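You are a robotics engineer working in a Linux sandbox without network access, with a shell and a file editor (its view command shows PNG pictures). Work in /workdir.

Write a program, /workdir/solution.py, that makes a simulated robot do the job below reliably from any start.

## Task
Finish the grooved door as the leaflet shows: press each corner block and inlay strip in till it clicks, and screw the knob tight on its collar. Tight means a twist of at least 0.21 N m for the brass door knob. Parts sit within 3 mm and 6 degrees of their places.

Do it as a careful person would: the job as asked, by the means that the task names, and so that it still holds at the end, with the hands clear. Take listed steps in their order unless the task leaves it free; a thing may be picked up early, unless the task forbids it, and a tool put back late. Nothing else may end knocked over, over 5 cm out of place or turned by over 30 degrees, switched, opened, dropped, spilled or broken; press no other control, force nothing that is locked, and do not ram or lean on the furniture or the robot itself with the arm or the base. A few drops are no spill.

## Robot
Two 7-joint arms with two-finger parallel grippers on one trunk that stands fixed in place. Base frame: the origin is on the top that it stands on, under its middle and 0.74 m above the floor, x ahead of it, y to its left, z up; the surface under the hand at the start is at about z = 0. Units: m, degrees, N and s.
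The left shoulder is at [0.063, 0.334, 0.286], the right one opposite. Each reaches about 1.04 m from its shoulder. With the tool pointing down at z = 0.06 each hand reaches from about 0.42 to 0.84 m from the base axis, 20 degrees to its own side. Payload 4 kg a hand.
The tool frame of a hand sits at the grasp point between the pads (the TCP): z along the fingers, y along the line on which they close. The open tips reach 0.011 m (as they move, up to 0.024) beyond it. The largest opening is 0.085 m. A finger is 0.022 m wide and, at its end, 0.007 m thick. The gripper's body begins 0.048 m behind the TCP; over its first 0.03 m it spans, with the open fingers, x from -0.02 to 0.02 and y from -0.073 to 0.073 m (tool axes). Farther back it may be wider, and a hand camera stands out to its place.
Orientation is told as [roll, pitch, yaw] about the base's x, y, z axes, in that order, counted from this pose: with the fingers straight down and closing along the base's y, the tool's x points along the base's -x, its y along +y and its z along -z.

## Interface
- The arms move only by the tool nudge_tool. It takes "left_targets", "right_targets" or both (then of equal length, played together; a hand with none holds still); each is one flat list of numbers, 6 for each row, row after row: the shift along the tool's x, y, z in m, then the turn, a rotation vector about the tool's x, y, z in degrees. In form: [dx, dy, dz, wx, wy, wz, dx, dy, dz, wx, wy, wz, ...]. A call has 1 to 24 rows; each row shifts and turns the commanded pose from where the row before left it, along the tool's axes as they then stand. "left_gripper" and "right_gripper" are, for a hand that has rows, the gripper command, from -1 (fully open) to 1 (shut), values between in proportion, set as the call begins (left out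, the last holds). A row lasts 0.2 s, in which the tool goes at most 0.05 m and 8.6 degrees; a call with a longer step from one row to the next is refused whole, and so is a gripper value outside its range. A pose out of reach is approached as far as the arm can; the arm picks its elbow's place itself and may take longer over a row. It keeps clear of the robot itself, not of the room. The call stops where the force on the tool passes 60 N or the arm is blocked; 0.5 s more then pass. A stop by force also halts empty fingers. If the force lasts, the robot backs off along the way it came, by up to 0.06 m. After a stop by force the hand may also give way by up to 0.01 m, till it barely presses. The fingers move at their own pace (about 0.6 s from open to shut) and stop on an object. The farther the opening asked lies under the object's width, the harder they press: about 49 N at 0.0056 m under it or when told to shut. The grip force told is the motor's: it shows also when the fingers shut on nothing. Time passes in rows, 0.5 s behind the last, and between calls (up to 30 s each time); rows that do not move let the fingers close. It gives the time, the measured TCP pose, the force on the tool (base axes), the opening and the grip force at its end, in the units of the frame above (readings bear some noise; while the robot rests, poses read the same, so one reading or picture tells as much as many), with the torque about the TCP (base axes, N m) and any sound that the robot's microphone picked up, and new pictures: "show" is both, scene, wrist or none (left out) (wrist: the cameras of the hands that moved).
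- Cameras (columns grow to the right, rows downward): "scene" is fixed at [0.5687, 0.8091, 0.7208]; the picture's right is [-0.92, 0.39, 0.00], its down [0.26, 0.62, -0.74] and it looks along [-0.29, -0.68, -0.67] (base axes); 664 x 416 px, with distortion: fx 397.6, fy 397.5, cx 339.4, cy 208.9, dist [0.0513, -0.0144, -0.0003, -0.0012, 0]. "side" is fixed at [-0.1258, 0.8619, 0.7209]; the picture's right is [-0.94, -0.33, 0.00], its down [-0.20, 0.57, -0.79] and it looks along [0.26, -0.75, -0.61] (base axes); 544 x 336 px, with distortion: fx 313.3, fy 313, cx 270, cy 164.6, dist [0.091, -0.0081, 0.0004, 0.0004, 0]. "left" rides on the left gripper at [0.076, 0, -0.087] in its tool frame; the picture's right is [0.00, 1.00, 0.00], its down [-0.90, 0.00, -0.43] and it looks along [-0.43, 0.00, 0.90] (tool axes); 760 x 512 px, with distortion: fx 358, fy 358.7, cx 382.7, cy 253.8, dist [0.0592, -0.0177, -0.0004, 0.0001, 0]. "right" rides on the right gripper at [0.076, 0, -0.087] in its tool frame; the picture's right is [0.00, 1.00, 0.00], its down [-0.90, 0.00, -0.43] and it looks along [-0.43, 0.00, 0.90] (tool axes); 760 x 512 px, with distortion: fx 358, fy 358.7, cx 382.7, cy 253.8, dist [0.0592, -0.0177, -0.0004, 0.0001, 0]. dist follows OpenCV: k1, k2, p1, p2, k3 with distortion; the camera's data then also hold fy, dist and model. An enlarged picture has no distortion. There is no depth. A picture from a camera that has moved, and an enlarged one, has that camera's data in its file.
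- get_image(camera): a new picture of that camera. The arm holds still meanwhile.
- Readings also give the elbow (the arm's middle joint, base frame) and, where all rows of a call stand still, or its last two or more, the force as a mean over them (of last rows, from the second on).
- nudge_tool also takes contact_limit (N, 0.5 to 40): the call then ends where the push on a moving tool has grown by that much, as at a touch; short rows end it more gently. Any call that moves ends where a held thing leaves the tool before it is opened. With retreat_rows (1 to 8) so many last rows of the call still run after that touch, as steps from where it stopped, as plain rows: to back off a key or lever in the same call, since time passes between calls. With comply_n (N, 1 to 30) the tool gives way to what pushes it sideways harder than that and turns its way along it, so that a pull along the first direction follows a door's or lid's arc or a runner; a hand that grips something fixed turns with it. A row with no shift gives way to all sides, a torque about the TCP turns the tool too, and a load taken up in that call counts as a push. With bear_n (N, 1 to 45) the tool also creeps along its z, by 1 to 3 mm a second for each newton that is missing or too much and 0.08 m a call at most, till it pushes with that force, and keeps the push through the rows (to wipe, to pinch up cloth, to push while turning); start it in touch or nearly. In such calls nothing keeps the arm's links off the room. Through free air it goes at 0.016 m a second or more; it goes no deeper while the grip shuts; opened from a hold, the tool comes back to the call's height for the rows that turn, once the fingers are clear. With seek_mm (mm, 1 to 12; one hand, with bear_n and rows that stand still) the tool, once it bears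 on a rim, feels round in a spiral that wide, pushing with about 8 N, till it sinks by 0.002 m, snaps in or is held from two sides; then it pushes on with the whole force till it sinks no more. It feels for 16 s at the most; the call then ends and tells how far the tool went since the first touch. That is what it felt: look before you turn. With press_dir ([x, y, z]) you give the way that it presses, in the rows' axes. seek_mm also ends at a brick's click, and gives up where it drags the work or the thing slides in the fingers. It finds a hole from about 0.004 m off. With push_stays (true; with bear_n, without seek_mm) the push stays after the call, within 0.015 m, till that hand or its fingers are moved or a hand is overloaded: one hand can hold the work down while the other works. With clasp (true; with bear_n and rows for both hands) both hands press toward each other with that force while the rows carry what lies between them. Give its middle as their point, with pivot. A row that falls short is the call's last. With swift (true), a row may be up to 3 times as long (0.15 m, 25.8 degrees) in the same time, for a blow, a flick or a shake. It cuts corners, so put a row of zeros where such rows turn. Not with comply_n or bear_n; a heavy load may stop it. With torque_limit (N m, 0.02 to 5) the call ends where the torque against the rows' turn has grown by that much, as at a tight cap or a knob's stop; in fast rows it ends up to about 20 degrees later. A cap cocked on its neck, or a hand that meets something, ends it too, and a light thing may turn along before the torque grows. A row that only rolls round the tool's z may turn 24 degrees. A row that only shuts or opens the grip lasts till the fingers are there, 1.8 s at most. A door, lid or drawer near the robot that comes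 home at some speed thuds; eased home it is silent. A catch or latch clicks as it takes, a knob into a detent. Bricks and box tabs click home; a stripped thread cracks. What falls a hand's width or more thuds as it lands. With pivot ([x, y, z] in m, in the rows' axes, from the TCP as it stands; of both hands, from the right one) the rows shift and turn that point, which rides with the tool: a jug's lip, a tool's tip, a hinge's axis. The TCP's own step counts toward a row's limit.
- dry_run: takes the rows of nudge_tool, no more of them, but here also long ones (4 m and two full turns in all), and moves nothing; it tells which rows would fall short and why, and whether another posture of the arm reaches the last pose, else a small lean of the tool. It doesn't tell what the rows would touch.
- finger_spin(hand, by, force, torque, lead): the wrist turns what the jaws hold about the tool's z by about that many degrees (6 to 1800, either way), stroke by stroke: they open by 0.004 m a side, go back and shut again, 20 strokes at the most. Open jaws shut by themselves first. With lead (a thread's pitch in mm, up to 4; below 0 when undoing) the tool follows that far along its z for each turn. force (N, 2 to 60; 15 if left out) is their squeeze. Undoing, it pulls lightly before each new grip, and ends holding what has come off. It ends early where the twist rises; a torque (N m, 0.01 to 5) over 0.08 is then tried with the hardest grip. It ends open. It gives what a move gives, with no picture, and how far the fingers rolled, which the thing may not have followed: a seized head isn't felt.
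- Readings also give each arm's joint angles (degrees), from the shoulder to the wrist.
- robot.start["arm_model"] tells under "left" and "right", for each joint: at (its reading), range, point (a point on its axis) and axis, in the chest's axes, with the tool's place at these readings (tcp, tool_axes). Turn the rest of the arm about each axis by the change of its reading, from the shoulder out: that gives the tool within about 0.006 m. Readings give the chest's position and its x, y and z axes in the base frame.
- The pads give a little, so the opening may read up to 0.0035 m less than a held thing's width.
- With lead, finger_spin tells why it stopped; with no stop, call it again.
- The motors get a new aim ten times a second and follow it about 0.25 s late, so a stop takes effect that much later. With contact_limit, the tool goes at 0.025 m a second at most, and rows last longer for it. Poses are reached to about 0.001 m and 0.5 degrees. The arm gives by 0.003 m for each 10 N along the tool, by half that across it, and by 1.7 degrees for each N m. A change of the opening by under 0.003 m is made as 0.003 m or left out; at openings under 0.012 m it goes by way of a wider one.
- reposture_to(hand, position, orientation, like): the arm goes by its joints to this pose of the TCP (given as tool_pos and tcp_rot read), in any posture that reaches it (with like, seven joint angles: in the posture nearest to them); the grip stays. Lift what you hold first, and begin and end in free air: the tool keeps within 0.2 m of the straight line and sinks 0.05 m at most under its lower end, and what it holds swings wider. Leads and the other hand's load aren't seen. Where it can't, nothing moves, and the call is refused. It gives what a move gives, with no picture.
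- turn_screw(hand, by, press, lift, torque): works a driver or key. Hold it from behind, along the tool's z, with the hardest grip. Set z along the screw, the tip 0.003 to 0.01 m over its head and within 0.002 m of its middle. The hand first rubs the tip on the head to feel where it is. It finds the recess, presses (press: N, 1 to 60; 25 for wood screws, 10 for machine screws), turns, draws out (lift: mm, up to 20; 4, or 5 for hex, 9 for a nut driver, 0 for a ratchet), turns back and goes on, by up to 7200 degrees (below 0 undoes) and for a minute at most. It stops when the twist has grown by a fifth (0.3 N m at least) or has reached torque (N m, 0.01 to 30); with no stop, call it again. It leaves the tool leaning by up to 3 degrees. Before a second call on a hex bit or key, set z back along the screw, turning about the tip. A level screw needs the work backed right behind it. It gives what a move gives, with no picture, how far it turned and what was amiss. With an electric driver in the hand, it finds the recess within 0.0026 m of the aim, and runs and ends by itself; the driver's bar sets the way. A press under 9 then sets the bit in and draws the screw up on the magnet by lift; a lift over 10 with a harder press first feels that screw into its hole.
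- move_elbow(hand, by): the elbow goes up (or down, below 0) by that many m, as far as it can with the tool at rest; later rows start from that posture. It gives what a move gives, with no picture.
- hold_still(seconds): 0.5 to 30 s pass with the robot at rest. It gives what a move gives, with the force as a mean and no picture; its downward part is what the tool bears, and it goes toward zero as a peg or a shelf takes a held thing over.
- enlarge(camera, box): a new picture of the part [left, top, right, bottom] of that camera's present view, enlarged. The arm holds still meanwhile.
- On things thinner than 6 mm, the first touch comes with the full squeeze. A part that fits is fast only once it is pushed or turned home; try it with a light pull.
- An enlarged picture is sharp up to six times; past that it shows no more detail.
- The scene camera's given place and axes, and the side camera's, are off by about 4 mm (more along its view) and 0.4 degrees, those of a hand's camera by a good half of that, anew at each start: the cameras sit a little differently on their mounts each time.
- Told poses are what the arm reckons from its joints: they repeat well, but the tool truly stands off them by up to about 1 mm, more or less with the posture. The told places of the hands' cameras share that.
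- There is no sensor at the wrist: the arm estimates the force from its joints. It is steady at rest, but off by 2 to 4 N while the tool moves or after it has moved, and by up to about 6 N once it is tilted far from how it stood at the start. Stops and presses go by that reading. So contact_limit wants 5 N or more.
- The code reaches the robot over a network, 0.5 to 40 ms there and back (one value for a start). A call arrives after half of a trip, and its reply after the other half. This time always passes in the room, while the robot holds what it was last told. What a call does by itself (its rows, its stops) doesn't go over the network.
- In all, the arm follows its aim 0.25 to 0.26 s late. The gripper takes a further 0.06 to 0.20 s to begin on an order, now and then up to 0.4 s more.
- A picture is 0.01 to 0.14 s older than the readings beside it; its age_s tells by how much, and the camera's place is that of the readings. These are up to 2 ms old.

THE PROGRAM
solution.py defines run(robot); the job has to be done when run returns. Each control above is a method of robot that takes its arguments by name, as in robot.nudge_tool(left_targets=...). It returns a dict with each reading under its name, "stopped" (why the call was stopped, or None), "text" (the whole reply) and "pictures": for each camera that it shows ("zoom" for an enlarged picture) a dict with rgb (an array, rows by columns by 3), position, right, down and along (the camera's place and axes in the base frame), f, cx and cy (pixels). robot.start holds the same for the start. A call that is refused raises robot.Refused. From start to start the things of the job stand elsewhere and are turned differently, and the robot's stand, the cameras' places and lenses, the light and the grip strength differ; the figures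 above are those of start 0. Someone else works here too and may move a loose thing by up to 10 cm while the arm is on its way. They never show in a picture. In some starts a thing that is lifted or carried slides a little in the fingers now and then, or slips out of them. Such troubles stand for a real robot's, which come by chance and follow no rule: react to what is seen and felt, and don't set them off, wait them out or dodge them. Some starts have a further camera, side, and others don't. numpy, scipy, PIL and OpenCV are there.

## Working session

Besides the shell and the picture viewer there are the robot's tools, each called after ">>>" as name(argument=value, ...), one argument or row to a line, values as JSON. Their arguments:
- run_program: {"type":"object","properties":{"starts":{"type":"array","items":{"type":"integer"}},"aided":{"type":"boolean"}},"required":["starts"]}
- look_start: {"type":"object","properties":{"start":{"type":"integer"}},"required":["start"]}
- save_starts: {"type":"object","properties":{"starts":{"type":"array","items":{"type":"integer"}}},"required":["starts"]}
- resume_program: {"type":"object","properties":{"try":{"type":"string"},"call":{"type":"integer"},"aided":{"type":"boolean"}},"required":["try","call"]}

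Start 0 reads:
t: 0.0
left_tool_pos: [0.3749, -0.0348, 0.2679]
left_tcp_rot: [0.0, 0.0, 0.1]
left_force: [0.0, 0.0, 0.0]
left_ft_torque: [0.0, 0.0, 0.0]
left_grip_width: 0.0852
left_gripper_force: 0.1
left_joint angles: [37.4, 26.8, -18.4, 80.5, 8.5, 74.1, 123.6]
left_elbow: [0.2121, 0.2212, 0.6619]
right_tool_pos: [0.3832, -0.4959, 0.3317]
right_tcp_rot: [0.0, 0.0, 0.0]
right_force: [0.0, 0.0, 0.0]
right_ft_torque: [0.0, 0.0, 0.0]
right_grip_width: 0.0852
right_gripper_force: 0.1
right_joint angles: [1.0, 7.7, 33.1, 94.6, -4.3, 78.9, -147.3]
right_elbow: [0.1198, -0.3352, 0.702]
chest position: [-0.0, -0.0001, 0.2861]
chest axes: [[1.0, 0.0, 0.0], [0.0, 1.0, 0.0], [0.0, 0.0, 1.0]]
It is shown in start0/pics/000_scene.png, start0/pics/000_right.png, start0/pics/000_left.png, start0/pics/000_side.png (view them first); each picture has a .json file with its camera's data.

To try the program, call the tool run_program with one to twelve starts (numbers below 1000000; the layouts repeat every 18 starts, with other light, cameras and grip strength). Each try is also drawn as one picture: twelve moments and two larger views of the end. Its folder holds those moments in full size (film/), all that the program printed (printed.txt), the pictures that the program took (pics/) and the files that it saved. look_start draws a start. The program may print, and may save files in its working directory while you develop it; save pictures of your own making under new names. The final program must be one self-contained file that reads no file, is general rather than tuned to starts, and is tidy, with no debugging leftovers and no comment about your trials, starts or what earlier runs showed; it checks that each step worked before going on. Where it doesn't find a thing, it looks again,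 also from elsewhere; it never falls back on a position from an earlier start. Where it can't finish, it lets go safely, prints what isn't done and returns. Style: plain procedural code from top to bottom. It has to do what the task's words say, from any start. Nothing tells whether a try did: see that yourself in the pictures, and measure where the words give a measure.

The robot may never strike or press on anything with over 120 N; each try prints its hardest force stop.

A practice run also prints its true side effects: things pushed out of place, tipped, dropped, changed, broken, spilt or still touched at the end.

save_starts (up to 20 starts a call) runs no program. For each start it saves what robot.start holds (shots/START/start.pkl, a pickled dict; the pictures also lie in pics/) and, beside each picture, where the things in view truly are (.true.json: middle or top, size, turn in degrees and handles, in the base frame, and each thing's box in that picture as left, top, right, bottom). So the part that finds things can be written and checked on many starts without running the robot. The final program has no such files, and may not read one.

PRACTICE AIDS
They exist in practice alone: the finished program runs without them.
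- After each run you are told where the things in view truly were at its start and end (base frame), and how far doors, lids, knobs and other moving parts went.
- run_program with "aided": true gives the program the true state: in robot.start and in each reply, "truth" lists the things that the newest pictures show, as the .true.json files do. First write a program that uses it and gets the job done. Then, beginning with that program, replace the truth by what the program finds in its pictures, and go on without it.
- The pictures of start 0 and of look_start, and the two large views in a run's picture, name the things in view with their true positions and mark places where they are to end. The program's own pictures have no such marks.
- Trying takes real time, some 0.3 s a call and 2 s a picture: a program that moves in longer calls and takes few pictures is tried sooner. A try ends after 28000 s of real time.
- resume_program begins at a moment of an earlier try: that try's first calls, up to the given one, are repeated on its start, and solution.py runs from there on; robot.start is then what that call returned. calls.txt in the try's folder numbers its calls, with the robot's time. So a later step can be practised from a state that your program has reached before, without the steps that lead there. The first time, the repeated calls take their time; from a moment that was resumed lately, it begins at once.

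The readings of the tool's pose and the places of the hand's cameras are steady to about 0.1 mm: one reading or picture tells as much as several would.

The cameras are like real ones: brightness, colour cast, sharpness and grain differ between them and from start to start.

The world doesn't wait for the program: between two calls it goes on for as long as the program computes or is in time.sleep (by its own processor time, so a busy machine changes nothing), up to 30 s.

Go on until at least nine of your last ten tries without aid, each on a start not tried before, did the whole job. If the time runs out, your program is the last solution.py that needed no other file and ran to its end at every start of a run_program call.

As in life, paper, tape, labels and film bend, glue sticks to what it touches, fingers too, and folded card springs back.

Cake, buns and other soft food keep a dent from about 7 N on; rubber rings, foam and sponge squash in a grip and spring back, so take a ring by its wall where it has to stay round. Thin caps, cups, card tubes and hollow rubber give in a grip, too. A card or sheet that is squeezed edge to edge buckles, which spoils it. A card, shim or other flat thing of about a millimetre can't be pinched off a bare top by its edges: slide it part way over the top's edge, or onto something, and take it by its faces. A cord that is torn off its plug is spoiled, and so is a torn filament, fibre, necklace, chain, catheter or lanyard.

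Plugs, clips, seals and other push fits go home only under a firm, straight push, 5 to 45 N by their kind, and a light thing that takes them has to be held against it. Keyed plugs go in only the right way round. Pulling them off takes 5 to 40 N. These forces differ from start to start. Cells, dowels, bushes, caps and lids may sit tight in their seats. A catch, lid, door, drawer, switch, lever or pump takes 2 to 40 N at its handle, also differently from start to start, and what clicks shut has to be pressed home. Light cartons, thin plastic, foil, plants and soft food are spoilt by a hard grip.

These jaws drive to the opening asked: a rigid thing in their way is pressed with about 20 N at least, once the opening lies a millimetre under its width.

```bash
cd /workdir; ls -laR . | head -50; cat start0/pics/*.json; nproc; free -g; python3 -V
```

```text
.:
total 16
drwxr-xr-x  4 agent agent 4096 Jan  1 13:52 .
drwxr-xr-x 22 root  root  4096 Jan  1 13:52 ..
drwxr-xr-x  2 agent agent 4096 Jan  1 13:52 pics
drwxr-xr-x  3 agent agent 4096 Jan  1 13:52 start0

./pics:
total 8
drwxr-xr-x 2 agent agent 4096 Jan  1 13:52 .
drwxr-xr-x 4 agent agent 4096 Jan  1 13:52 ..

./start0:
total 12
drwxr-xr-x 3 agent agent 4096 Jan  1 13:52 .
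drwxr-xr-x 4 agent agent 4096 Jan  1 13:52 ..
drwxr-xr-x 2 agent agent 4096 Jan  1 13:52 pics

./start0/pics:
total 1640
drwxr-xr-x 2 agent agent   4096 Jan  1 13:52 .
drwxr-xr-x 3 agent agent   4096 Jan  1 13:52 ..
-rw-r--r-- 1 agent agent    275 Jan  1  1970 000_left.json
-rw-r--r-- 1 agent agent 462770 Jan  1  1970 000_left.png
-rw-r--r-- 1 agent agent    272 Jan  1  1970 000_right.json
-rw-r--r-- 1 agent agent 479951 Jan  1  1970 000_right.png
-rw-r--r-- 1 agent agent    278 Jan  1  1970 000_scene.json
-rw-r--r-- 1 agent agent 413110 Jan  1  1970 000_scene.png
-rw-r--r-- 1 agent agent    277 Jan  1  1970 000_side.json
-rw-r--r-- 1 agent agent 293327 Jan  1  1970 000_side.png
{"position": [0.2987, -0.0348, 0.3548], "right": [-0.0009, 1.0, 0.0002], "down": [0.9021, 0.0008, 0.4315], "along": [0.4315, 0.0006, -0.9021], "f": 358.0, "cx": 382.7, "cy": 253.8, "fy": 358.7, "dist": [0.0592, -0.0177, -0.0004, 0.0001, 0], "model": "radial", "age_s": 0.025}{"position": [0.3076, -0.4959, 0.4198], "right": [-0.0002, 1.0, 0.0005], "down": [0.9025, -0.0, 0.4307], "along": [0.4307, 0.0005, -0.9025], "f": 358.0, "cx": 382.7, "cy": 253.8, "fy": 358.7, "dist": [0.0592, -0.0177, -0.0004, 0.0001, 0], "model": "radial", "age_s": 0.03}{"position": [0.5687, 0.8091, 0.7208], "right": [-0.9199, 0.3921, 0.0], "down": [0.2626, 0.6162, -0.7425], "along": [-0.2911, -0.6831, -0.6698], "f": 397.6, "cx": 339.4, "cy": 208.9, "fy": 397.5, "dist": [0.0513, -0.0144, -0.0003, -0.0012, 0], "model": "radial", "age_s": 0.068}{"position": [-0.1258, 0.8619, 0.7209], "right": [-0.9438, -0.3306, 0.0], "down": [-0.2012, 0.5743, -0.7935], "along": [0.2623, -0.7489, -0.6086], "f": 313.3, "cx": 270.0, "cy": 164.6, "fy": 313.0, "dist": [0.091, -0.0081, 0.0004, 0.0004, 0], "model": "radial", "age_s": 0.072}2
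               total        used        free      shared  buff/cache   available
Mem:               3           0           3           0           0           3
Swap:              0           0           0
Python 3.13.15
```

View /workdir/start0/pics/000_scene.png

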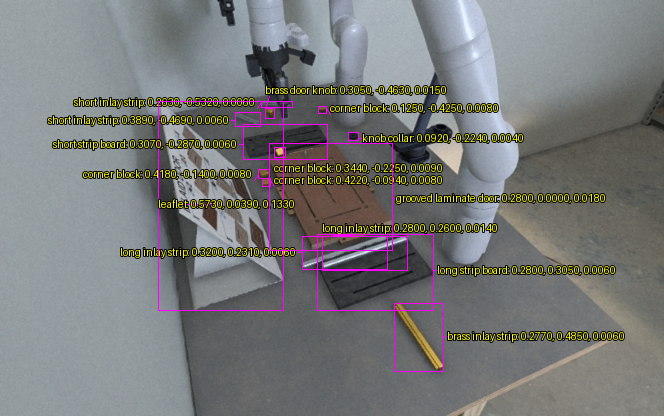

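View /workdir/start0/pics/000_left.png

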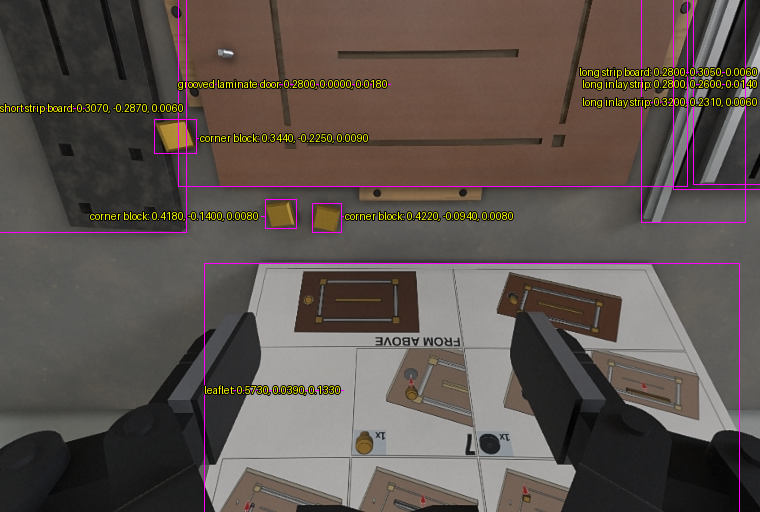

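View /workdir/start0/pics/000_right.png

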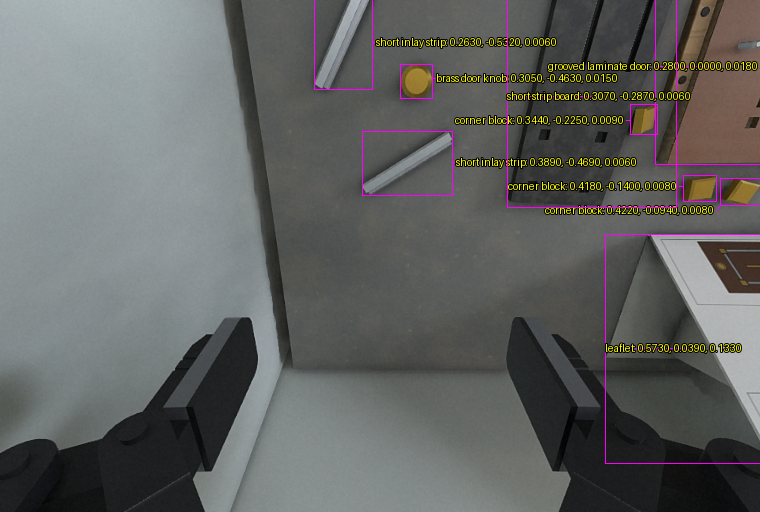

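View /workdir/start0/pics/000_side.png

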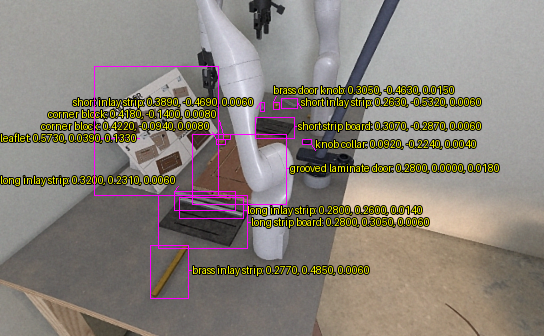

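>>> save_starts(
  starts=[0,1,2,3,4,5,6,7,8,9,10,11,12,13,14,15,16,17],
)

```text
shots/0: start.pkl, pics/000_scene.true.json, pics/000_right.true.json, pics/000_left.true.json, pics/000_side.true.json
shots/1: start.pkl, pics/000_scene.true.json, pics/000_right.true.json, pics/000_left.true.json, pics/000_side.true.json
shots/2: start.pkl, pics/000_scene.true.json, pics/000_right.true.json, pics/000_left.true.json, pics/000_side.true.json
shots/3: start.pkl, pics/000_scene.true.json, pics/000_right.true.json, pics/000_left.true.json, pics/000_side.true.json
shots/4: start.pkl, pics/000_scene.true.json, pics/000_right.true.json, pics/000_left.true.json, pics/000_side.true.json
shots/5: start.pkl, pics/000_scene.true.json, pics/000_right.true.json, pics/000_left.true.json, pics/000_side.true.json
shots/6: start.pkl, pics/000_scene.true.json, pics/000_right.true.json, pics/000_left.true.json, pics/000_side.true.json
shots/7: start.pkl, pics/000_scene.true.json, pics/000_right.true.json, pics/000_left.true.json, pics/000_side.true.json
shots/8: start.pkl, pics/000_scene.true.json, pics/000_right.true.json, pics/000_left.true.json, pics/000_side.true.json
shots/9: start.pkl, pics/000_scene.true.json, pics/000_right.true.json, pics/000_left.true.json, pics/000_side.true.json
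shots/10: start.pkl, pics/000_scene.true.json, pics/000_right.true.json, pics/000_left.true.json, pics/000_side.true.json
shots/11: start.pkl, pics/000_scene.true.json, pics/000_right.true.json, pics/000_left.true.json, pics/000_side.true.json
shots/12: start.pkl, pics/000_scene.true.json, pics/000_right.true.json, pics/000_left.true.json, pics/000_side.true.json
shots/13: start.pkl, pics/000_scene.true.json, pics/000_right.true.json, pics/000_left.true.json, pics/000_side.true.json
shots/14: start.pkl, pics/000_scene.true.json, pics/000_right.true.json, pics/000_left.true.json, pics/000_side.true.json
shots/15: start.pkl, pics/000_scene.true.json, pics/000_right.true.json, pics/000_left.true.json, pics/000_side.true.json
shots/16: start.pkl, pics/000_scene.true.json, pics/000_right.true.json, pics/000_left.true.json, pics/000_side.true.json
shots/17: start.pkl, pics/000_scene.true.json, pics/000_right.true.json, pics/000_left.true.json, pics/000_side.true.json
```

```bash
cd /workdir; ls shots/0 shots/0/pics; cat shots/0/pics/000_scene.true.json; python3 -c "
import pickle
d=pickle.load(open('shots/0/start.pkl','rb'))
for k,v in d.items():
    if k=='pictures':
        for c,p in v.items():
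            print(c,{a:(b.shape if hasattr(b,'shape') and b.size>9 else b) for a,b in p.items()})
    else: print(k,repr(v))
"; pip list 2>/dev/null
```

```text
shots/0:
pics
start.pkl

shots/0/pics:
000_left.json
000_left.png
000_left.true.json
000_right.json
000_right.png
000_right.true.json
000_scene.json
000_scene.png
000_scene.true.json
000_side.json
000_side.png
000_side.true.json
{"time_s": 0.0, "things": [{"name": "knob collar", "centre": [0.092, -0.224, 0.004], "size": [0.034, 0.034, 0.008], "yaw": -107.0, "tilt": 0, "foot_top_z": [0.0, 0.008], "box": [348, 132, 358, 140]}, {"name": "corner block", "centre": [0.125, -0.425, 0.008], "size": [0.024, 0.024, 0.016], "yaw": 88.0, "tilt": 0, "foot_top_z": [0.0, 0.016], "box": [318, 106, 326, 113]}, {"name": "corner block", "centre": [0.422, -0.094, 0.008], "size": [0.024, 0.024, 0.016], "yaw": 166.0, "tilt": 0, "foot_top_z": [0.0, 0.016], "box": [262, 178, 270, 186]}, {"name": "corner block", "centre": [0.418, -0.14, 0.008], "size": [0.024, 0.024, 0.016], "yaw": -172.0, "tilt": 0, "foot_top_z": [0.0, 0.016], "box": [258, 169, 269, 178]}, {"name": "corner block", "centre": [0.344, -0.225, 0.009], "size": [0.024, 0.024, 0.016], "yaw": -172.0, "tilt": 37, "foot_top_z": [-0.005, 0.022], "box": [274, 147, 285, 157]}, {"name": "long inlay strip", "centre": [0.28, 0.26, 0.014], "size": [0.215, 0.012, 0.016], "yaw": 0.0, "tilt": 0, "foot_top_z": [0.006, 0.022], "box": [322, 236, 407, 270]}, {"name": "long inlay strip", "centre": [0.32, 0.231, 0.006], "size": [0.215, 0.012, 0.016], "yaw": -180.0, "tilt": 90, "foot_top_z": [0.0, 0.012], "box": [302, 236, 387, 269]}, {"name": "short inlay strip", "centre": [0.389, -0.469, 0.006], "size": [0.012, 0.111, 0.016], "yaw": 32.0, "tilt": 90, "foot_top_z": [0.0, 0.012], "box": [235, 112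, 260, 126]}, {"name": "short inlay strip", "centre": [0.263, -0.532, 0.006], "size": [0.012, 0.111, 0.016], "yaw": 60.0, "tilt": 90, "foot_top_z": [0.0, 0.012], "box": [261, 101, 292, 107]}, {"name": "brass inlay strip", "centre": [0.277, 0.485, 0.006], "size": [0.15, 0.012, 0.016], "yaw": -88.0, "tilt": 90, "foot_top_z": [0.0, 0.012], "box": [394, 303, 443, 371]}, {"name": "brass door knob", "centre": [0.305, -0.463, 0.015], "size": [0.03, 0.03, 0.03], "yaw": -176.0, "tilt": 0, "foot_top_z": [0.0, 0.03], "box": [265, 108, 274, 118]}, {"name": "leaflet", "centre": [0.573, 0.039, 0.133], "size": [0.42, 0.193, 0.265], "yaw": -90.0, "tilt": 0, "foot_top_z": [0.0, 0.265], "box": [158, 101, 283, 310]}, {"name": "grooved laminate door", "centre": [0.28, 0.0, 0.018], "size": [0.38, 0.216, 0.036], "yaw": -90.0, "tilt": 0, "foot_top_z": [0.0, 0.036], "box": [269, 143, 392, 250]}, {"name": "short strip board", "centre": [0.307, -0.287, 0.006], "size": [0.105, 0.255, 0.012], "yaw": -93.0, "tilt": 0, "foot_top_z": [0.0, 0.012], "box": [243, 124, 327, 159]}, {"name": "long strip board", "centre": [0.28, 0.305, 0.006], "size": [0.13, 0.23, 0.012], "yaw": -90.0, "tilt": 0, "foot_top_z": [0.0, 0.012], "box": [317, 234, 433, 310]}]}stopped None
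text 't: 0.0\nleft_tool_pos: [0.3749, -0.0348, 0.2679]\nleft_tcp_rot: [0.0, 0.0, 0.1]\nleft_force: [0.0, 0.0, 0.0]\nleft_ft_torque: [0.0, 0.0, 0.0]\nleft_grip_width: 0.0852\nleft_gripper_force: 0.1\nleft_joint angles: [37.4, 26.8, -18.4, 80.5, 8.5, 74.1, 123.6]\nleft_elbow: [0.2121, 0.2212, 0.6619]\nright_tool_pos: [0.3832, -0.4959, 0.3317]\nright_tcp_rot: [0.0, 0.0, 0.0]\nright_force: [0.0, 0.0, 0.0]\nright_ft_torque: [0.0, 0.0, 0.0]\nright_grip_width: 0.0852\nright_gripper_force: 0.1\nright_joint angles: [1.0, 7.7, 33.1, 94.6, -4.3, 78.9, -147.3]\nright_elbow: [0.1198, -0.3352, 0.702]\nchest position: [-0.0, -0.0001, 0.2861]\nchest axes: [[1.0, 0.0, 0.0], [0.0, 1.0, 0.0], [0.0, 0.0, 1.0]]'
t 0.0
left_tool_pos [0.3749, -0.0348, 0.2679]
left_tcp_rot [0.0, 0.0, 0.1]
left_force [0.0, 0.0, 0.0]
left_ft_torque [0.0, 0.0, 0.0]
left_grip_width 0.0852
left_gripper_force 0.1
left_joint angles [37.4, 26.8, -18.4, 80.5, 8.5, 74.1, 123.6]
left_elbow [0.2121, 0.2212, 0.6619]
right_tool_pos [0.3832, -0.4959, 0.3317]
right_tcp_rot [0.0, 0.0, 0.0]
right_force [0.0, 0.0, 0.0]
right_ft_torque [0.0, 0.0, 0.0]
right_grip_width 0.0852
right_gripper_force 0.1
right_joint angles [1.0, 7.7, 33.1, 94.6, -4.3, 78.9, -147.3]
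right_elbow [0.1198, -0.3352, 0.702]
chest position [-0.0, -0.0001, 0.2861]
chest axes [[1.0, 0.0, 0.0], [0.0, 1.0, 0.0], [0.0, 0.0, 1.0]]
scene {'position': array([0.5687, 0.8091, 0.7208]), 'right': array([-0.9199,  0.3921,  0.    ]), 'down': array([ 0.2626,  0.6162, -0.7425]), 'along': array([-0.2911, -0.6831, -0.6698]), 'f': 397.6, 'cx': 339.4, 'cy': 208.9, 'fy': 397.5, 'dist': array([ 0.0513, -0.0144, -0.0003, -0.0012,  0.    ]), 'model': 'radial', 'age_s': 0.068, 'rgb': (416, 664, 3)}
right {'position': array([ 0.3076, -0.4959,  0.4198]), 'right': array([-2.e-04,  1.e+00,  5.e-04]), 'down': array([ 0.9025, -0.    ,  0.4307]), 'along': array([ 4.307e-01,  5.000e-04, -9.025e-01]), 'f': 358.0, 'cx': 382.7, 'cy': 253.8, 'fy': 358.7, 'dist': array([ 0.0592, -0.0177, -0.0004,  0.0001,  0.    ]), 'model': 'radial', 'age_s': 0.03, 'rgb': (512, 760, 3)}
left {'position': array([ 0.2987, -0.0348,  0.3548]), 'right': array([-9.e-04,  1.e+00,  2.e-04]), 'down': array([9.021e-01, 8.000e-04, 4.315e-01]), 'along': array([ 4.315e-01,  6.000e-04, -9.021e-01]), 'f': 358.0, 'cx': 382.7, 'cy': 253.8, 'fy': 358.7, 'dist': array([ 0.0592, -0.0177, -0.0004,  0.0001,  0.    ]), 'model': 'radial', 'age_s': 0.025, 'rgb': (512, 760, 3)}
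side {'position': array([-0.1258,  0.8619,  0.7209]), 'right': array([-0.9438, -0.3306,  0.    ]), 'down': array([-0.2012,  0.5743, -0.7935]), 'along': array([ 0.2623, -0.7489, -0.6086]), 'f': 313.3, 'cx': 270.0, 'cy': 164.6, 'fy': 313.0, 'dist': array([ 0.091 , -0.0081,  0.0004,  0.0004,  0.    ]), 'model': 'radial', 'age_s': 0.072, 'rgb': (336, 544, 3)}
arm_model {'left': {'at': [37.42, 26.75, -18.4, 80.48, 8.5, 74.13, 123.64], 'range': [[-175.0, 175.0], [-126.0, 126.0], [-175.0, 175.0], [2.0, 145.0], [-175.0, 175.0], [-117.0, 117.0], [-175.0, 175.0]], 'point': [[0.06, 0.33, -0.1283], [0.0633, 0.3343, 0.0], [0.1423, 0.2818, 0.1879], [0.2125, 0.2205, 0.3767], [0.3186, 0.05, 0.3206], [0.375, -0.0348, 0.2916], [0.3748, -0.0349, 0.1242]], 'axis': [[0.0, 0.0, -1.0], [0.6076, 0.7942, 0.0], [0.3575, -0.2735, 0.893], [0.8004, 0.5824, -0.1421], [0.5337, -0.8002, -0.2735], [0.8319, 0.5549, 0.0], [0.0, 0.0001, -1.0]], 'slides': [False, False, False, False, False, False, False], 'tcp': [0.3748, -0.0349, -0.0179], 'tool_axes': [[-1.0, -0.0011, 0.0], [-0.0011, 1.0, 0.0001], [0.0, 0.0001, -1.0]]}, 'right': {'at': [1.02, 7.74, 33.08, 94.64, -4.28, 78.92, -147.34], 'range': [[-175.0, 175.0], [-126.0, 126.0], [-175.0, 175.0], [2.0, 145.0], [-175.0, 175.0], [-117.0, 117.0], [-175.0, 175.0]], 'point': [[0.06, -0.33, -0.1283], [0.0601, -0.3354, 0.0], [0.0886, -0.3412, 0.2085], [0.1203, -0.3353, 0.4165], [0.2958, -0.4403, 0.3759], [0.3834, -0.4962, 0.3554], [0.3834, -0.496, 0.188]], 'axis': [[0.0, 0.0, 1.0], [-0.0178, 0.9998, 0.0], [-0.1347, -0.0024, -0.9909], [0.5258, 0.8474, -0.0735], [-0.8262, 0.5293, 0.1927], [0.5394, 0.8421, -0.0003], [0.0005, 0.0, 1.0]], 'slides': [False, False, False, False, False, False, False], 'tcp': [0.3834, -0.496, 0.0459], 'tool_axes': [[-1.0, -0.0003, 0.0005],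 [-0.0003, 1.0, 0.0], [-0.0005, 0.0, -1.0]]}}
```

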